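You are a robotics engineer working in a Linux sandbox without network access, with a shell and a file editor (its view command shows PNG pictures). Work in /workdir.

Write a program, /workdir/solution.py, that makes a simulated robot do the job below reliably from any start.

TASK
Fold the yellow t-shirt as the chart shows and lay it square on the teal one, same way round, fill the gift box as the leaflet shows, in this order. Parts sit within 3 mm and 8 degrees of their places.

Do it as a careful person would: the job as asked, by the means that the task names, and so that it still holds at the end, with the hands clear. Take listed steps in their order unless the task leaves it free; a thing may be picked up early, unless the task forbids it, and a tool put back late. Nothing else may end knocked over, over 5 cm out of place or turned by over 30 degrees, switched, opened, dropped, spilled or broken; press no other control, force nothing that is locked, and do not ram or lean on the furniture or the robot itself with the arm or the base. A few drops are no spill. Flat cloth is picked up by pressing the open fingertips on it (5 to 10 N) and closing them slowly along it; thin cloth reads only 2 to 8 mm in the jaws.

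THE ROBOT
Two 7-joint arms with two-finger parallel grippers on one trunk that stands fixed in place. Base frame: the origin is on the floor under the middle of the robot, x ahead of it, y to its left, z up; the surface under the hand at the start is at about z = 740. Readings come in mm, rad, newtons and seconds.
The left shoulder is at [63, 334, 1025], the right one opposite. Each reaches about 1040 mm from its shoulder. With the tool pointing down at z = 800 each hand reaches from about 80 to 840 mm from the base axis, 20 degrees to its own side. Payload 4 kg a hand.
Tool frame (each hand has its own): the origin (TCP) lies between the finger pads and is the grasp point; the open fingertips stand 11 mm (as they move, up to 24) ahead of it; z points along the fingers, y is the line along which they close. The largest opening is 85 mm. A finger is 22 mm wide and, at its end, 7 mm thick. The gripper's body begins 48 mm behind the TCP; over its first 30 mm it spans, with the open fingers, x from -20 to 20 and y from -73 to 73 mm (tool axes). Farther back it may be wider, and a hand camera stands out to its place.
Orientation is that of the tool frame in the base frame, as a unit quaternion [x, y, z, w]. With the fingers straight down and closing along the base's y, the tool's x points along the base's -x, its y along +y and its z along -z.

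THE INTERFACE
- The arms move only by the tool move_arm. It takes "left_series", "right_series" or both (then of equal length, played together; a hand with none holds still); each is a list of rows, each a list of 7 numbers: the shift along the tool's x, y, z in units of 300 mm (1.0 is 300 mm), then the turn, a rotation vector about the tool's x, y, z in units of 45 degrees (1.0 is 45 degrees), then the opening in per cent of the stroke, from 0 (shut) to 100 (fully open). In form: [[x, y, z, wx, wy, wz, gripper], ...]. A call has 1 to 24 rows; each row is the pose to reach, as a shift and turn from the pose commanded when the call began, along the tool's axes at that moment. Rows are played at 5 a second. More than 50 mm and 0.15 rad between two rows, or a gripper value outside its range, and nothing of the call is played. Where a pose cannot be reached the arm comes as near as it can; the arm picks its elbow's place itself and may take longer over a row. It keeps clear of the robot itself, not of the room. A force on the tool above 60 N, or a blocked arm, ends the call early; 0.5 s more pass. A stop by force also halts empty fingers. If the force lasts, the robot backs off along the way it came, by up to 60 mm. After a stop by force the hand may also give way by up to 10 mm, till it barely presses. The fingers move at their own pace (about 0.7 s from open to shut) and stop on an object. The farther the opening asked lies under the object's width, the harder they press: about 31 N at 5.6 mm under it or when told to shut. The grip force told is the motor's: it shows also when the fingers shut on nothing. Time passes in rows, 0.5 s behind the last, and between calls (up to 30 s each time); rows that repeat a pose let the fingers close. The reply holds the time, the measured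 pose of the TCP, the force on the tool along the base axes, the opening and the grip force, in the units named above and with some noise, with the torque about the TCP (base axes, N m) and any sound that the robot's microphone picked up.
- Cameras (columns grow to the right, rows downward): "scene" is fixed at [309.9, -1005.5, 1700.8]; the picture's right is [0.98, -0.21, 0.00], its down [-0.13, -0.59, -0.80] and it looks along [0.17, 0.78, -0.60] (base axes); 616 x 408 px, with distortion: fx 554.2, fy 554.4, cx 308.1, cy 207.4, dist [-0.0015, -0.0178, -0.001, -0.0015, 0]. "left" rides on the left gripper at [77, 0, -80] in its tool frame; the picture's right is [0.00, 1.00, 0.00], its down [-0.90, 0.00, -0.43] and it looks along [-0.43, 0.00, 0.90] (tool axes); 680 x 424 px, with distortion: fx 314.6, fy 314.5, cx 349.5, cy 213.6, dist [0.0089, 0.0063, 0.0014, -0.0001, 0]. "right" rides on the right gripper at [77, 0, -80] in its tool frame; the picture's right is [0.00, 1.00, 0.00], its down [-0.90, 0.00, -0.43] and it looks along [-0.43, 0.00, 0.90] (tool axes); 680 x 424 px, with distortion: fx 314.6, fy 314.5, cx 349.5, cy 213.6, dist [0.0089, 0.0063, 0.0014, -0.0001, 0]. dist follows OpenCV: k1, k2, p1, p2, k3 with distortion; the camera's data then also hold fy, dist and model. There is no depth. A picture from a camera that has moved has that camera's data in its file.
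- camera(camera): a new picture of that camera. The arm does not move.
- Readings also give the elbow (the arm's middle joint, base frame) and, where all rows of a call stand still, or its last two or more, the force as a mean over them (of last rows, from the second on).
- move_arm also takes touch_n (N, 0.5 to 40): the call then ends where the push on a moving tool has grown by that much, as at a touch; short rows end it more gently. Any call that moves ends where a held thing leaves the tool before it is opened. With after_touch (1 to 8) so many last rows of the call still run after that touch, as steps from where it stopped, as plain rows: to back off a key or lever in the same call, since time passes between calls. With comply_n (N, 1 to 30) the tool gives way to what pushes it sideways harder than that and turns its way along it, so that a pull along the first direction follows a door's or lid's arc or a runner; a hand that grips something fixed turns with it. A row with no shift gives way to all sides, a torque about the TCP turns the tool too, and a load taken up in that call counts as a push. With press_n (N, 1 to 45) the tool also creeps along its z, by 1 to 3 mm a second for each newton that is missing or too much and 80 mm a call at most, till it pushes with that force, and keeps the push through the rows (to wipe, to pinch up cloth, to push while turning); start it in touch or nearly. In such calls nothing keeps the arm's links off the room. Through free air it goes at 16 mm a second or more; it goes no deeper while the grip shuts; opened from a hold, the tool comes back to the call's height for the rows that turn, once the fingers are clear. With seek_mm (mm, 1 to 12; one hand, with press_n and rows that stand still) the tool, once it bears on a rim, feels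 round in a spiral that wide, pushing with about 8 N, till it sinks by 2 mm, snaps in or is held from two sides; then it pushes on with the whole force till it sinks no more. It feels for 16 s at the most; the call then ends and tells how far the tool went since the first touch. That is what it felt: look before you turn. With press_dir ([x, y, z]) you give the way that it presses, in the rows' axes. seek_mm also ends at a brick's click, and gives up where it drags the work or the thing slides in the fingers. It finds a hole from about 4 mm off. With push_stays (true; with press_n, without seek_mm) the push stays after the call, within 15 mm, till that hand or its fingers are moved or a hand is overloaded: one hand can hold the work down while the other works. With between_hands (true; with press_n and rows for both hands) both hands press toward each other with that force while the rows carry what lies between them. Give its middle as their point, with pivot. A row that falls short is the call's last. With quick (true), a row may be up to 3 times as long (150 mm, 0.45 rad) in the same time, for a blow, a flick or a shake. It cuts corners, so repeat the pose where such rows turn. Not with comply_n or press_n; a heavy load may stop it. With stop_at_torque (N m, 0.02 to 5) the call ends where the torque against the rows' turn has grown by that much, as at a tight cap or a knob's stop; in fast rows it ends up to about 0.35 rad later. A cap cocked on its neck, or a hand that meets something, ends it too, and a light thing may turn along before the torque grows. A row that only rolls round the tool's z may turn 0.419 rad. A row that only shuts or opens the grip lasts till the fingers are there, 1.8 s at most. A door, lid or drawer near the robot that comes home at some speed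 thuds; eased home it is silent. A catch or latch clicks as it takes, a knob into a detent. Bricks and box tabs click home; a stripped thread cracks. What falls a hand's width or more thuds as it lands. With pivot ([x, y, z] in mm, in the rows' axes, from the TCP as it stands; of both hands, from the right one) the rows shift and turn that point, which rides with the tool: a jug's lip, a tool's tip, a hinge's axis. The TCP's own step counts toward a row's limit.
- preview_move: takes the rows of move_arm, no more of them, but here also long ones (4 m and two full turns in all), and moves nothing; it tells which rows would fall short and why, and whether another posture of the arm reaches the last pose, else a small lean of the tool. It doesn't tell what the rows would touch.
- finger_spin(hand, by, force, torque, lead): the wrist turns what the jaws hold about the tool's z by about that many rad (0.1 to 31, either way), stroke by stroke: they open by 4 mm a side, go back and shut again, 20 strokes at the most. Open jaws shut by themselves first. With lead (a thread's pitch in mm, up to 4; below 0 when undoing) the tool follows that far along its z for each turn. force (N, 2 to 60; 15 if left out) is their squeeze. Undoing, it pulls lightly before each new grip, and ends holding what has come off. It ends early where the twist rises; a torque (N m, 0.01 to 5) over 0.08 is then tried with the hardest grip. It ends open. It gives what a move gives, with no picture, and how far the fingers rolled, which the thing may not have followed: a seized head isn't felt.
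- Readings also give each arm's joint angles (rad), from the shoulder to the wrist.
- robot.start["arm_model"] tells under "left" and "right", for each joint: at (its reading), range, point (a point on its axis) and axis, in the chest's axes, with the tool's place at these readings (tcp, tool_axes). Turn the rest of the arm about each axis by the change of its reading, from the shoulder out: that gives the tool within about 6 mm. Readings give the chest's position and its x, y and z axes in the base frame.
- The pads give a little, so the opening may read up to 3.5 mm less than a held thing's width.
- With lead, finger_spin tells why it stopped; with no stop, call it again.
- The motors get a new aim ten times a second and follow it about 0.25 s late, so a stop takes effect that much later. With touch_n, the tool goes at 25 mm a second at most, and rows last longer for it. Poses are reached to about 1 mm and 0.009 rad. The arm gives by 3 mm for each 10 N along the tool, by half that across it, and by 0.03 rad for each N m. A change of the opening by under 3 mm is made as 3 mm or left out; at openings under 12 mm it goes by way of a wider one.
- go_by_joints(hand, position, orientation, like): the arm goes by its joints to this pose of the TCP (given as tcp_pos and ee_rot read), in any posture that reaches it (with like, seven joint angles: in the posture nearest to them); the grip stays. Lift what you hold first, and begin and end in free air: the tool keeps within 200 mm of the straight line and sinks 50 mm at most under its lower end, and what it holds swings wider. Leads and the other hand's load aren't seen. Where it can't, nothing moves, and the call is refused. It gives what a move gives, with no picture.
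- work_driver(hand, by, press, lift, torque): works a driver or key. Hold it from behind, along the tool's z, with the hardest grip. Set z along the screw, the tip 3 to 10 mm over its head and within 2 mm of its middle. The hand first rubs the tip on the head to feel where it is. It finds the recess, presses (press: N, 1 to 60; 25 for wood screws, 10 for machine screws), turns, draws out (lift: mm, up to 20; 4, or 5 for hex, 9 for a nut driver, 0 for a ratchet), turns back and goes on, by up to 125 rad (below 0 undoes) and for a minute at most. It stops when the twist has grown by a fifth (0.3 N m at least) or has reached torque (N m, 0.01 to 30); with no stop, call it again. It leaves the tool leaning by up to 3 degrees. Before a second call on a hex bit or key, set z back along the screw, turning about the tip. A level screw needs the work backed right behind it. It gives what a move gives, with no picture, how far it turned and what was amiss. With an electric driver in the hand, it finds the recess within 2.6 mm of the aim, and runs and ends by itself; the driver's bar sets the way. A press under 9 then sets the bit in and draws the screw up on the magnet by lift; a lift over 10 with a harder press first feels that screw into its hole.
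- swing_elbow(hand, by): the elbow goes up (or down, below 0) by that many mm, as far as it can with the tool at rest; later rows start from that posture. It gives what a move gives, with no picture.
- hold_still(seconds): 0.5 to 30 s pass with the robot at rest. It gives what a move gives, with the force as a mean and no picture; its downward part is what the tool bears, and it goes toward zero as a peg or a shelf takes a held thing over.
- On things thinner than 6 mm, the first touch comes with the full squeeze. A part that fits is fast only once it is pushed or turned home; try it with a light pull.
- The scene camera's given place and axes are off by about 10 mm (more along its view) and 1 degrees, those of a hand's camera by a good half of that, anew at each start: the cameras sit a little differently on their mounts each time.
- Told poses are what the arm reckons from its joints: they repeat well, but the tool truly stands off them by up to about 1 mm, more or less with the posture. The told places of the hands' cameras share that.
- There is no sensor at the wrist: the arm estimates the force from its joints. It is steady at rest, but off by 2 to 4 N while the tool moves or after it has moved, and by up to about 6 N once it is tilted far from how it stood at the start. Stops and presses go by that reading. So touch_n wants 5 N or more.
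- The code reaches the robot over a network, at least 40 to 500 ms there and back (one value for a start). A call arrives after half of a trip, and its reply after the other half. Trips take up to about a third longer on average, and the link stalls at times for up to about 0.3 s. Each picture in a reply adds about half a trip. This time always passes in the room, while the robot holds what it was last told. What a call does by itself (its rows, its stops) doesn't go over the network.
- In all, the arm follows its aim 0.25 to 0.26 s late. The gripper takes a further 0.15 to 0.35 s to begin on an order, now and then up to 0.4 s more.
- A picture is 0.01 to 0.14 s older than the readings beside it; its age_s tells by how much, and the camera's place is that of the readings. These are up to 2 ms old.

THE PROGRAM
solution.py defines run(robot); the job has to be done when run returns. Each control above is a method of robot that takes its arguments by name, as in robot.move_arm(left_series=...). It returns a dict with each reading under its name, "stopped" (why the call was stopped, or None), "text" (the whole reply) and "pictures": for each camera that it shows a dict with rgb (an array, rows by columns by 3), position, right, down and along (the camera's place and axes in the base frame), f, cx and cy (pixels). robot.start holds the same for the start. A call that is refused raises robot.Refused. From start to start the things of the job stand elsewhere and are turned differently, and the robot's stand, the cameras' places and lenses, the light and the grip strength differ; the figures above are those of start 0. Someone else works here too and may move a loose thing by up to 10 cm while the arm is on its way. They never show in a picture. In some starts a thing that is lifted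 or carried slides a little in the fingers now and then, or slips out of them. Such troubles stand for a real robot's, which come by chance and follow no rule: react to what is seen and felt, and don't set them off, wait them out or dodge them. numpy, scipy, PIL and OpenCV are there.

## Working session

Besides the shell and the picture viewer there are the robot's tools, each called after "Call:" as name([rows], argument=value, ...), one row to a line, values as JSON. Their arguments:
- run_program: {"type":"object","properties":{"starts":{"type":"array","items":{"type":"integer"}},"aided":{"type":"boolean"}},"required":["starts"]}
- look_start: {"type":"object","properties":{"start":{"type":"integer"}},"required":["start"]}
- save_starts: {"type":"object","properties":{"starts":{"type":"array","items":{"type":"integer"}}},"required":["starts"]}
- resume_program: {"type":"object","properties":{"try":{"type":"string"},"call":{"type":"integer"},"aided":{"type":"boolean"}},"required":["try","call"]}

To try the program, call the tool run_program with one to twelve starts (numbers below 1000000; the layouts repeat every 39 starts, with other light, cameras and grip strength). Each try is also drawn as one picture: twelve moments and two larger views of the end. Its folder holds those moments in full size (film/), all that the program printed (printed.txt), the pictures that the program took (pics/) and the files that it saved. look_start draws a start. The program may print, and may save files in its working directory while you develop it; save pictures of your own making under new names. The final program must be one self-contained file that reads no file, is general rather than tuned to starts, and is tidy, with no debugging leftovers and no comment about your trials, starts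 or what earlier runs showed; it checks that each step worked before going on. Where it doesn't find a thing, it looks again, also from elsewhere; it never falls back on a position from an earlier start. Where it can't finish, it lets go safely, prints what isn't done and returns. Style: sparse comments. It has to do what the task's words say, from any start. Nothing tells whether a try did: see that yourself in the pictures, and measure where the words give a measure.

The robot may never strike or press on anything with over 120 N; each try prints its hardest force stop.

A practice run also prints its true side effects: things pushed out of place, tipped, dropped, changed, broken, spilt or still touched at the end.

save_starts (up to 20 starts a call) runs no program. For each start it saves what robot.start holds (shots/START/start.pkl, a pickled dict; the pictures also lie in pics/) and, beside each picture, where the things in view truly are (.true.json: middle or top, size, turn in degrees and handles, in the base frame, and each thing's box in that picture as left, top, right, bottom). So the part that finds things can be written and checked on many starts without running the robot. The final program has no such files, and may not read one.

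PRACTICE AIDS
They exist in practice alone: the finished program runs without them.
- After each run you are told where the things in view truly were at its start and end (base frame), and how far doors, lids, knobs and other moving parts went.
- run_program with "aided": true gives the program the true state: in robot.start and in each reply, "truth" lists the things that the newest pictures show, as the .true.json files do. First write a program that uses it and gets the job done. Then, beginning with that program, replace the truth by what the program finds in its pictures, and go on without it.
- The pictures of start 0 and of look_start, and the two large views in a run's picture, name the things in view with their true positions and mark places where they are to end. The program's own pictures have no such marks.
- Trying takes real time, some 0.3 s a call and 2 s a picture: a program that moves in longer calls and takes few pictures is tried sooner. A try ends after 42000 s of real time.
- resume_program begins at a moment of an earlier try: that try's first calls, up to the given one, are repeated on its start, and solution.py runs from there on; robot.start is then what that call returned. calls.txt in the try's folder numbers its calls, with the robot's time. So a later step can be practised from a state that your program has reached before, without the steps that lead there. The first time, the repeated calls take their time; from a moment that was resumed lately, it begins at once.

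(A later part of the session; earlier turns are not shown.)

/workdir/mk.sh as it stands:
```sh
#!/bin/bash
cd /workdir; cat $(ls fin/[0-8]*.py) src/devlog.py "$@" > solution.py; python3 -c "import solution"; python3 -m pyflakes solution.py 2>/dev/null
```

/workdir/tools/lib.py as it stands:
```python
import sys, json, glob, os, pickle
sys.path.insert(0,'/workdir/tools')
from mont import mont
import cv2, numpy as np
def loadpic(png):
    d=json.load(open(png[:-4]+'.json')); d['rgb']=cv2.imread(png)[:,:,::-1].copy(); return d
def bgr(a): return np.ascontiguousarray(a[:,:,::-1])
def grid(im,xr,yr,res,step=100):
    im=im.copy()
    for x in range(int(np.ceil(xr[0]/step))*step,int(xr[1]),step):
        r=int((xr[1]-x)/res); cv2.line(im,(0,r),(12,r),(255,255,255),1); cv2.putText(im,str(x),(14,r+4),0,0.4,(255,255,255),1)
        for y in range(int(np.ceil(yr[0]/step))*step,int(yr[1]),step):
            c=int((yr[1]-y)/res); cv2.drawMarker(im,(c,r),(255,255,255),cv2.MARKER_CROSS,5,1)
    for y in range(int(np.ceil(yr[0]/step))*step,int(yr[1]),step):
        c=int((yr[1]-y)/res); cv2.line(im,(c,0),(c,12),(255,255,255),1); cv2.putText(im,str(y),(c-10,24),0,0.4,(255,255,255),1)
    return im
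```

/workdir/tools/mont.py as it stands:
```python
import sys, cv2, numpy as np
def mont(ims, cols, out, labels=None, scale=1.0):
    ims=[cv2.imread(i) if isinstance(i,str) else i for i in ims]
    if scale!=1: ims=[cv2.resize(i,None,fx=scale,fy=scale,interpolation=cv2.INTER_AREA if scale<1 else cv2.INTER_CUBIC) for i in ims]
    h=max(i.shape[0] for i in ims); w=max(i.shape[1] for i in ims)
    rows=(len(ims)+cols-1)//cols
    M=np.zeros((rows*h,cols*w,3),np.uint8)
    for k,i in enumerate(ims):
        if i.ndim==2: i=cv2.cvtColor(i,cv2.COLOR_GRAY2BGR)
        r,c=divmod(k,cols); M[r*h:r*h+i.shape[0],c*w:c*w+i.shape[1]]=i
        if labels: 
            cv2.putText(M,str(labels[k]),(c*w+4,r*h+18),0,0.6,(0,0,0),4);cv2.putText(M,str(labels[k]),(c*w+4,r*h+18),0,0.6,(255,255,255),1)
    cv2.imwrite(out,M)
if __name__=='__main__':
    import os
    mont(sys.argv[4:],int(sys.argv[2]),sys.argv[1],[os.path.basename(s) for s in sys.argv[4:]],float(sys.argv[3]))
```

```bash
cd /workdir && cat fin/3_things.py; cat src/devlog.py; cat tools/cap.py
```

```text
# The box and its parts

def block(x, y, z, radius=0.0):
    corners = np.array(list(itertools.product((-1, 1), repeat=3)), float)
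    if not radius:
        return corners * vec(x, y, z) / 2
    ball = np.array([unit(v) for v in itertools.product((0, 1), repeat=3) if any(v)]) * radius
    return (corners[:, None] * (vec(x, y, z) / 2 - radius + ball)).reshape(-1, 3)


def drum(diameter, low, high):
    return np.array([heading(a) * diameter / 2 + z * UP for z in (low, high) for a in range(0, 360, 15)])


# In a part's own frame the jaws close along y. pocket and yaw are in the box's frame; hold is the fingertips' height.
Part = namedtuple("Part", "name colour size solids label round pocket yaw hold squeeze")
PARTS = (
    Part("glasses case", (122, 14), (125, 50, 38), [block(124, 49, 38, 13)], [], False, (57.7, -106.6), 0, 22, 6),
    Part("strap tin", None, (40, 40, 34), [drum(40, 5, 17)], [], True, (-39.9, -80.8), 0, 21.5, 6),
    Part("mist bottle", (59, 22), (28, 28, 86), [drum(27.5, -43, -13), drum(27.5, 11, 17), drum(19, 17, 43)],
         [drum(27.5, -13, 11)], True, (-39.9, -137.5), 0, 40, 5),
    Part("wipes box", (214, 15), (24, 42, 60), [block(24, 42, 60)], [], False, (-97.6, -131.5), 0, 36, 2.2),
    Part("sun stick", (-46, 19), (22, 22, 62), [drum(22, -31, -2), drum(22, 23, 31)], [drum(22, -2, 23)], True, (-97.6, -75.9), 90, 38, 5),
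)
BOX_SIZE, FLOOR, FOAM, RIM, TEAL_TOP = (262, 332), TABLE + 4, TABLE + 23.2, TABLE + 28, TABLE + 25


def standing(pose):
    return pose.rot.apply(UP)[2] > 0.9


def part_mask(view, part):
    return view.colour(*part.colour) if part.colour else view.neutral()


def silhouette(view, part, pose):
    """The part's colour as it would cover the picture: a window of the picture and the cover in it."""
    solids = [(pose.p + pose.rot.apply(solid), shade) for group, shade in ((part.solids, 255), (part.label, 0)) for solid in group]
    solids.sort(key=lambda entry: -np.linalg.norm(entry[0].mean(0) - view.eye))
    hulls = [cv2.convexHull(view.project(solid).astype(np.float32))[:, 0] for solid, _ in solids]
    size = np.array(view.grey.shape[::-1])
    low = np.clip(np.vstack(hulls).min(0) - 8, 0, size - 1).astype(int)
    high = np.clip(np.vstack(hulls).max(0) + 9, low + 1, size).astype(int)
    cover = np.zeros((high - low)[::-1], np.uint8)
    for hull, (_, shade) in zip(hulls, solids):
        inset = hull - 0.6 * np.sign(hull - hull.mean(0))
        cv2.fillConvexPoly(cover, np.rint((inset - low) * 16).astype(np.int32), shade, cv2.LINE_AA, 4)
    return np.s_[low[1]:high[1], low[0]:high[0]], cover / np.float32(255)


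def match(view, mask, part, pose):
    """How well the part in this pose explains the mask, from 0 to 1."""
    window, cover = silhouette(view, part, pose)
    shared = float(np.sum(cover * mask[window]))
    return shared / (cover.sum() + mask[window].sum() - shared + 1e-6)


def fit_part(view, mask, part, place, start, steps):
    """The pose place(x) in which the part covers the mask best, and how well."""
    def misfit(x):
        window, cover = silhouette(view, part, place(x))
        return -float(np.sum(cover * (mask[window] - 0.3)))

    simplex = np.vstack([start, start + np.diag(steps)])
    pose = place(minimize(misfit, start, method="Nelder-Mead", options={"initial_simplex": simplex, "xatol": 0.05, "fatol": 0.5}).x)
    return pose, match(view, mask, part, pose)


def rests(part):
    """The ways in which the part can lie, upright first, each with the part's shape as it shows then."""
    yield Rot.identity(), part
    if part.size[0] < 2 * part.size[2]:
        yield Rot.from_euler("y", 90, degrees=True), part if part.colour else part._replace(solids=[drum(37, -17, 17)])
    if part.size[0] < part.size[1]:
        yield Rot.from_euler("x", 90, degrees=True), part


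def label_up(view, part, pose):
    """The lying part's pose, turned end for end if its white label shows in the lower half."""
    axis, top = pose.rot.apply(UP), pose.p + UP * abs(pose.rot.apply(part.size)[2]) / 2
    band = np.multiply.outer(np.linspace(3, 11, 9), axis)[:, None] + np.multiply.outer(np.linspace(-7, 7, 15), np.cross(UP, axis))
    upper, lower = (np.percentile(view.sample(view.rgb.min(2), top + k * band), 85) for k in (1, -1))
    return Pose(pose.p, turned(180) * pose.rot) if lower > 1.1 * upper and not part.label else pose


def find_part(view, part, support):
    """The part's pose and the quality of the match. support gives the height of what is under a place, or None."""
    mask, best = part_mask(view, part) * view.clear(), (None, 0)
    joined = morph(mask > 0.5, cv2.MORPH_CLOSE, 2 * int((5500 if part.label else 600) / (view.eye[2] - TABLE)) + 3)
    for blob in blobs(joined, 25):
        rows, columns = np.nonzero(blob)
        floor = support(view.on_plane([columns.mean(), rows.mean()], TABLE + part.size[2] / 2)[0])
        if floor is None:
            continue
        for k, (rest, shape) in enumerate(rests(part)):
            z = floor + abs(rest.apply(part.size)[2]) / 2
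            middle = view.on_plane([columns.mean(), rows.mean()], z)[0, :2]

            def place(x):
                return Pose(at(x, z), turned(x[2]) * rest if len(x) > 2 else rest)

            if 0.3 < len(rows) / (silhouette(view, shape, place(middle))[1].sum() + 1) < 4:
                starts = [middle] if part.round and k == 0 else [np.r_[middle, yaw] for yaw in range(0, 360 if part.label else 180, 60)]
                for start in starts:
                    pose, quality = fit_part(view, mask, shape, place, start, (4, 4, 20)[:len(start)])
                    best = max(best, (pose, quality * (0.93 if k else 1)), key=lambda found: found[1])
    return (label_up(view, part, best[0]), best[1]) if best[0] and not standing(best[0]) else best


def seated(view, box, part):
    """Whether the part shows down in its pocket rather than on the foam."""
    def matching(foot):
        middle = foot + part.size[2] / 2
        shape = part._replace(solids=[np.maximum(solid, (-np.inf, -np.inf, FOAM - middle)) for solid in part.solids])
        return match(view, part_mask(view, part), shape, Pose(box.point(*part.pocket, middle), turned(box.yaw)))

    return matching(FLOOR) > max(matching(FOAM), 0.35)


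def find_box(view):
    """The box's frame from its red walls: the foam is on its right, the teal shirt on its left."""
    reds, teals = blobs(morph(view.colour(*RED) > 0.5, cv2.MORPH_CLOSE, 3), 300), blobs(view.colour(*TEAL) > 0.5, 1000)
    for red in reds[:4] if teals else []:
        corner = view.on_plane(np.argwhere(red)[:, ::-1], RIM)[:, :2].astype(np.float32)
        middle, size, angle = cv2.minAreaRect(corner)
        teal = view.on_plane(np.argwhere(teals[0]).mean(0)[::-1], TEAL_TOP)[0]
        if np.abs(np.sort(size) - BOX_SIZE).max() < 20:
            across = angle + (90 if size[0] > size[1] else 0)
            guess = bearing(teal[:2] - middle) - 90
            return Frame(middle, guess + wrap(across - guess, 180))
    return None


def rim(middle, size, z, round_, brighter):
    """Points round a rim in the box's frame, each with a second one along the rim and a third on its brighter side."""
    x, y = np.array(size[:2]) / 2 + 0.55
    if round_:
        spots = [(heading(a) * x, a) for a in range(0, 360, 12)]
    else:
        spots = [(heading(a) * out + heading(a + 90) * u, a)
                 for a, out, half in ((0, x, y), (90, y, x), (180, x, y), (270, y, x)) for u in np.arange(4 - half, half - 3, 5)]
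    return np.array([(p, p + heading(a + 90), p + brighter * heading(a)) for p, a in spots]) + at(middle, z)


def fit_box(view, box, empty):
    """The box's frame from the edges of the foam and its empty pockets, and how many of their points agree with it."""
    rims = [rim(part.pocket, part.size, FOAM - 2, part.round, 1) for part in empty] + [rim((0, -106.6), (251.5, 108.4), FOAM, False, -1)]
    rims = np.concatenate(rims)
    rims = rims[view.sample(view.clear(), box.point(*rims[:, 0].T)[None])[0] > 0.9].transpose(1, 0, 2)
    if rims.shape[1] < 30:
        return box, 0
    pivot = rims[0].mean(0) * (1, 1, 0)
    image = cv2.GaussianBlur(np.log(view.grey + 10), (0, 0), 0.7)

    def frame(x):
        yaw = box.yaw + x[2]
        return Frame(box.point(*pivot) + at(x, 0) - turned(yaw).apply(pivot), yaw)

    def seen(x, k=0):
        return view.project(frame(x).point(*rims[k].T))

    x = np.zeros(3)
    across = edge_normals(seen(x), seen(x, 1), seen(x, 2))
    gy, gx = np.gradient(cv2.GaussianBlur(image, (0, 0), 1.3))

    def contrast(x):
        u, v = np.rint(seen(x)).astype(int).clip(0, np.array(image.shape[::-1]) - 1).T
        return np.minimum(gx[v, u] * across[:, 0] + gy[v, u] * across[:, 1], 0.04).sum()

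    x = max((vec(dx, dy, 0) for dx in np.arange(-9, 9.1, 1.5) for dy in np.arange(-9, 9.1, 1.5)), key=contrast)
    for reach in (4, 2.5, 2):
        hits, rise = edge_near(image, seen(x), across, reach)

        def misses(x):
            return np.sum((seen(x) - hits) * across, 1) * (rise > 0.025)

        x = least_squares(lambda x: np.r_[misses(x), 0.3 * x[2]], x, loss="cauchy", f_scale=0.7).x
    return frame(x), int(np.sum((rise > 0.025) & (np.abs(misses(x)) < 0.8)))


# ---- development logging ----
import time, pickle, os
T0 = time.time()
SAVED = []
def log(*a):
    with open('log.txt', 'a') as f:
        print(*[np.round(x, 1).tolist() if isinstance(x, np.ndarray) else round(float(x), 2) if isinstance(x, (float, np.floating)) else x for x in a], file=f)
_print = print
def print(*a, **k):
    if 'file' not in k: log('PRINT', *a)
    _print(*a, **k)
def caller():
    import sys
    f = sys._getframe(2); out = []
    while f and len(out) < 2:
        if f.f_code.co_name not in ('go', 'move', 'shift', 'grip', 'look', 'wrapped', '<listcomp>', '<dictcomp>', 'play', 'picture'): out.append('%s:%d' % (f.f_code.co_name, f.f_lineno))
        f = f.f_back
    return '<'.join(out)
LAST = {}; CALLS = [0]; TRUTH = {}
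class Spy:
    def __init__(self, robot):
        self.robot, self.start, self.Refused = robot, robot.start, robot.Refused
        for t in robot.start.get('truth', []): TRUTH[t['name']] = t
    def __getattr__(self, name):
        def wrapped(**k):
            try:
                r = getattr(self.robot, name)(**k)
            except self.Refused as e:
                log('REFUSED', name, caller(), str(e)[:200]); raise
            CALLS[0] += 1
            LAST.update({x: r[x] for x in r if x.startswith(('left_', 'right_', 'time_s'))})
            for t in r.get('truth', []): TRUTH[t['name']] = t
            if name == 'preview_move':
                log(CALLS[0], 'preview', r['text'][:160].replace('\n', ' ')); return r
            s = '%d t%.0f r%.0f %s %s' % (CALLS[0], LAST.get('time_s', 0), time.time() - T0, name[:4], caller())
            if name == 'camera':
                p = dict(r['pictures'][k['camera']]); p['rgb'] = cv2.imencode('.png', p['rgb'])[1]
                os.makedirs('cap', exist_ok=True)
                pickle.dump((k['camera'], caller(), p, r.get('truth'), dict(LAST)), open('cap/%03d.pkl' % CALLS[0], 'wb'))
                log(s, k['camera']); return r
            for h in HANDS:
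                if h + '_series' in k or k.get('hand') == h:
                    s += ' | %s %s F%s w%.1f g%.0f' % (h[0], np.round(r[h + '_tcp_pos'], 1).tolist(), np.round(r[h + '_contact_force']).astype(int).tolist(), r[h + '_gripper_width'], r[h + '_grasp_force'])
                    s += ' e%.0f' % r[h + '_elbow'][2]
                    if r[h + '_elbow'][2] < 1000: s += ' !!LOW'
            extra = [l for l in r['text'].split('\n') if l and not l.startswith(('left_', 'right_', 'time_s', 'chest', 'left joints', 'right joints'))]
            if r['stopped'] or 'out of reach' in r['text'] or 'seek_mm' in k or 'sound' in r['text']: s += ' !! %s' % ' / '.join(extra)[:400]
            log(s)
            return r
        return wrapped
def traced(name, show):
    f = globals()[name]
    def wrapped(*a, **k):
        r = f(*a, **k); log('   ', name, *show(r, *a)); return r
    globals()[name] = wrapped
def _true(part):
    t = [t for n, t in TRUTH.items() if part.name in n]
    return np.array(t[0]['centre']) if t else np.zeros(3)
traced('find_part', lambda r, v, part, *a: (part.name, r[0] and r[0].p, 'err', r[0] and r[0].p - _true(part), r[0] and standing(r[0]), r[1]))
traced('fit_box', lambda r, *a: (r[0].origin, r[0].yaw, r[1]))
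traced('find_box', lambda r, *a: (r.origin, r.yaw) if r else (None,))
traced('mount_error', lambda r, *a: (np.degrees(r[:3]), r[3:]))
import os,sys,time; sys.path.insert(0,'/workdir/tools')
from lib import *
from mont import mont
exec(''.join(open(f).read() for f in sorted(glob.glob('/workdir/fin/[0-8]*.py'))))
np.set_printoptions(precision=1,suppress=True,linewidth=200)
def cap(run,n):
    h,c,p,t,L=pickle.load(open(f'/workdir/runs/{run}/cap/{n:03d}.pkl','rb'))
    p['rgb']=cv2.imdecode(p['rgb'],1)
    o=f'/workdir/runs/{run}/optics.pkl'
    v=View(p,*(pickle.load(open(o,'rb')).get(h,()) if os.path.exists(o) else ()))
    v.hand,v.caller,v.truth,v.last,v.n=h,c,{x['name']:x for x in t or []},L,n
    return v
def caps(run,key=''):
    out=[]
    for f in sorted(glob.glob(f'/workdir/runs/{run}/cap/*.pkl')):
        if key in pickle.load(open(f,'rb'))[1]: out.append(cap(run,int(os.path.basename(f)[:-4])))
    return out
def show(ims,cols,labels=None,scale=1.0):
    mont([np.ascontiguousarray(i[:,:,::-1]) if i.ndim==3 else i for i in ims],cols,'/workdir/view/a.png',labels,scale)
import os
if __name__=='__main__' and len(sys.argv)>3:
    run,cols,scale=sys.argv[1],int(sys.argv[2]),float(sys.argv[3])
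    vs=sum([[cap(run,int(a))] if a.isdigit() else caps(run,a) for a in sys.argv[4:]],[])
    show([v.rgb for v in vs],cols,['%d %s %s'%(v.n,v.hand[0],v.caller.split('<')[0]) for v in vs],scale)
```

```bash
cd /workdir && ./mk.sh src/d24.py
```

```text
(no output)
```

Call:
run_program(starts=[3,5,12,15], aided=true)

```text
start 3: the program crashed; ended at 136 s after 72 calls; force stops 0; side effects: gb tee is still touched; picture: runs/026_start3/film.png
truly, at the start (base frame, mm): yellow t-shirt middle [701.0, 305.0, 761.0], its own corners (two of the hem, then the upper outer ends) [[668.0, 290.0, 750.0], [691.0, 305.0, 741.0], [738.0, 264.0, 741.0], [609.0, 338.0, 741.0]], the middle of its top edge [720.0, 362.0, 743.0], 22% lying open; small glasses case middle [446.0, -35.0, 759.0], turned -37.0 degrees; strap tin middle [527.0, -340.0, 757.0], turned 36.0 degrees; lens mist bottle middle [551.0, -203.0, 783.0], turned -74.0 degrees; sun stick middle [494.0, -407.0, 771.0], turned -70.0 degrees; wipes box middle [689.0, 61.0, 770.0], turned -51.0 degrees; blue cloth middle [666.0, -492.0, 762.0], its own corners [[679.0, -545.0, 740.0], [778.0, -497.0, 740.0], [721.0, -546.0, 771.0], [630.0, -425.0, 740.0]], 20% lying open; gift box middle [720.0, -230.0, 754.0], turned -90.0 degrees
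truly, at the end (base frame, mm): yellow t-shirt middle [593.0, 304.0, 1337.0], its own corners (two of the hem, then the upper outer ends) [[627.0, 292.0, 1282.0], [623.0, 348.0, 1130.0], [571.0, 311.0, 1137.0], [592.0, 299.0, 1536.0]], the middle of its top edge [644.0, 232.0, 1342.0], 12% lying open; small glasses case middle [400.0, -625.0, 759.0], turned -131.0 degrees; strap tin middle [527.0, -340.0, 757.0], turned 36.0 degrees; lens mist bottle middle [551.0, -203.0, 783.0], turned -74.0 degrees; sun stick middle [494.0, -407.0, 771.0], turned -70.0 degrees; wipes box middle [466.0, -174.0, 770.0], turned -105.0 degrees
Traceback (most recent call last):
  File "solution.py", line 1333, in run
    lay_by_cuffs(bench, tip)
    ~~~~~~~~~~~~^^^^^^^^^^^^
  File "solution.py", line 1106, in lay_by_cuffs
    squeeze(arms, ["right"])
    ~~~~~~~^^^^^^^^^^^^^^^^^
  File "solution.py", line 1025, in squeeze
    check_hold(arms, hands)
    ~~~~~~~~~~^^^^^^^^^^^^^
  File "solution.py", line 1018, in check_hold
    raise Fault("the shirt is not in the fingers")
<run_path>.Fault: the shirt is not in the fingers

start 5: the program crashed; ended at 170 s after 94 calls; force stops 0; side effects: none; picture: runs/026_start5/film.png
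truly, at the start (base frame, mm): yellow t-shirt middle [790.0, 206.0, 761.0], its own corners (two of the hem, then the upper outer ends) [[755.0, 217.0, 750.0], [783.0, 213.0, 741.0], [791.0, 150.0, 741.0], [743.0, 292.0, 741.0]], the middle of its top edge [842.0, 235.0, 743.0], 22% lying open; small glasses case middle [537.0, -241.0, 759.0], turned 75.0 degrees; strap tin middle [562.0, -63.0, 757.0], turned -29.0 degrees; lens mist bottle middle [569.0, -376.0, 783.0], turned -76.0 degrees; sun stick middle [598.0, -150.0, 771.0], turned 143.0 degrees; wipes box middle [636.0, 7.0, 770.0], turned -13.0 degrees; gift box middle [770.0, -280.0, 754.0], turned -90.0 degrees; folded teal t-shirt middle [767.0, -225.0, 754.0], turned -90.0 degrees
truly, at the end (base frame, mm): yellow t-shirt middle [582.0, 193.0, 744.0], its own corners (two of the hem, then the upper outer ends) [[799.0, 350.0, 742.0], [804.0, 35.0, 742.0], [480.0, 27.0, 741.0], [495.0, 362.0, 741.0]], the middle of its top edge [383.0, 192.0, 742.0], 95% lying open; small glasses case middle [537.0, -241.0, 759.0], turned 75.0 degrees; strap tin middle [496.0, -444.0, 757.0], turned -80.0 degrees; lens mist bottle middle [569.0, -376.0, 783.0], turned -76.0 degrees; sun stick middle [598.0, -150.0, 771.0], turned 143.0 degrees; wipes box middle [421.0, -599.0, 770.0], turned -128.0 degrees; folded teal t-shirt middle [767.0, -225.0, 754.0], turned -90.0 degrees; gift box middle [770.0, -280.0, 754.0], turned -90.0 degrees
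Traceback (most recent call last):
  File "solution.py", line 1336, in run
    body = overlook(bench, place).body(); log('FLAT', body.origin, body.yaw, body.print_area(), int(body.mask.sum())); profile(body)
                                                      ^^^^^^^^^^^
AttributeError: 'NoneType' object has no attribute 'origin'

start 12: the program ran to its end; ended at 382 s after 166 calls; force stops 0; side effects: none; picture: runs/026_start12/film.png
truly, at the start (base frame, mm): yellow t-shirt middle [606.0, 87.0, 761.0], its own corners (two of the hem, then the upper outer ends) [[570.0, 83.0, 750.0], [597.0, 90.0, 741.0], [630.0, 37.0, 741.0], [527.0, 146.0, 741.0]], the middle of its top edge [641.0, 136.0, 743.0], 23% lying open; small glasses case middle [484.0, -270.0, 759.0], turned 5.0 degrees; strap tin middle [635.0, -130.0, 757.0], turned -144.0 degrees; lens mist bottle middle [350.0, -355.0, 783.0], turned -93.0 degrees; sun stick middle [426.0, -165.0, 771.0], turned -84.0 degrees; wipes box middle [465.0, -416.0, 770.0], turned 37.0 degrees; folded teal t-shirt middle [667.0, -325.0, 754.0], turned -90.0 degrees; gift box middle [670.0, -380.0, 754.0], turned -90.0 degrees
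truly, at the end (base frame, mm): yellow t-shirt middle [699.0, -327.0, 789.0], its own corners (two of the hem, then the upper outer ends) [[727.0, -300.0, 766.0], [725.0, -395.0, 766.0], [772.0, -395.0, 770.0], [752.0, -249.0, 766.0]], the middle of its top edge [770.0, -325.0, 766.0], 26% lying open; small glasses case middle [484.0, -270.0, 759.0], turned 5.0 degrees; strap tin middle [421.0, -600.0, 757.0], turned 160.0 degrees; lens mist bottle middle [350.0, -355.0, 783.0], turned -93.0 degrees; sun stick middle [466.0, -525.0, 771.0], turned -103.0 degrees; wipes box middle [465.0, -416.0, 770.0], turned 37.0 degrees; folded teal t-shirt middle [667.0, -325.0, 754.0], turned -90.0 degrees; gift box middle [670.0, -380.0, 754.0], turned -90.0 degrees; gift box leaflet middle [901.0, -370.0, 873.0], turned -90.0 degrees; blue cloth middle [616.0, -642.0, 762.0], its own corners [[629.0, -695.0, 740.0], [728.0, -647.0, 740.0], [671.0, -696.0, 771.0], [580.0, -575.0, 740.0]], 20% lying open

start 15: the program crashed; ended at 188 s after 108 calls; force stops 0; side effects: none; picture: runs/026_start15/film.png
truly, at the start (base frame, mm): yellow t-shirt middle [596.0, 487.0, 761.0], its own corners (two of the hem, then the upper outer ends) [[562.0, 500.0, 750.0], [589.0, 494.0, 741.0], [592.0, 431.0, 741.0], [556.0, 576.0, 741.0]], the middle of its top edge [650.0, 511.0, 743.0], 23% lying open; small glasses case middle [424.0, 112.0, 759.0], turned 122.0 degrees; strap tin middle [324.0, -43.0, 757.0], turned 92.0 degrees; lens mist bottle middle [471.0, -180.0, 783.0], turned -168.0 degrees; sun stick middle [480.0, -92.0, 771.0], turned -97.0 degrees; wipes box middle [490.0, 307.0, 770.0], turned 41.0 degrees; gift box middle [670.0, -30.0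, 754.0], turned -90.0 degrees; folded teal t-shirt middle [667.0, 25.0, 754.0], turned -90.0 degrees; blue cloth middle [616.0, -292.0, 762.0], its own corners [[629.0, -345.0, 740.0], [728.0, -297.0, 740.0], [671.0, -346.0, 771.0], [580.0, -225.0, 740.0]], 20% lying open
truly, at the end (base frame, mm): yellow t-shirt middle [471.0, 341.0, 744.0], its own corners (two of the hem, then the upper outer ends) [[688.0, 493.0, 742.0], [684.0, 184.0, 752.0], [377.0, 134.0, 753.0], [363.0, 578.0, 747.0]], the middle of its top edge [273.0, 345.0, 742.0], 96% lying open; small glasses case middle [392.0, -291.0, 759.0], turned 97.0 degrees; strap tin middle [324.0, -43.0, 757.0], turned 92.0 degrees; lens mist bottle middle [471.0, -180.0, 783.0], turned -168.0 degrees; sun stick middle [480.0, -92.0, 771.0], turned -97.0 degrees; wipes box middle [445.0, 0.0, 770.0], turned 90.0 degrees; gift box middle [670.0, -30.0, 754.0], turned -90.0 degrees; folded teal t-shirt middle [667.0, 25.0, 754.0], turned -90.0 degrees; blue cloth middle [616.0, -292.0, 762.0], its own corners [[629.0, -345.0, 740.0], [728.0, -297.0, 740.0], [671.0, -346.0, 771.0], [580.0, -225.0, 740.0]], 20% lying open
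Traceback (most recent call last):
  File "solution.py", line 1336, in run
    body = overlook(bench, place).body(); log('FLAT', body.origin, body.yaw, body.print_area(), int(body.mask.sum())); profile(body)
                                                      ^^^^^^^^^^^
AttributeError: 'NoneType' object has no attribute 'origin'
```

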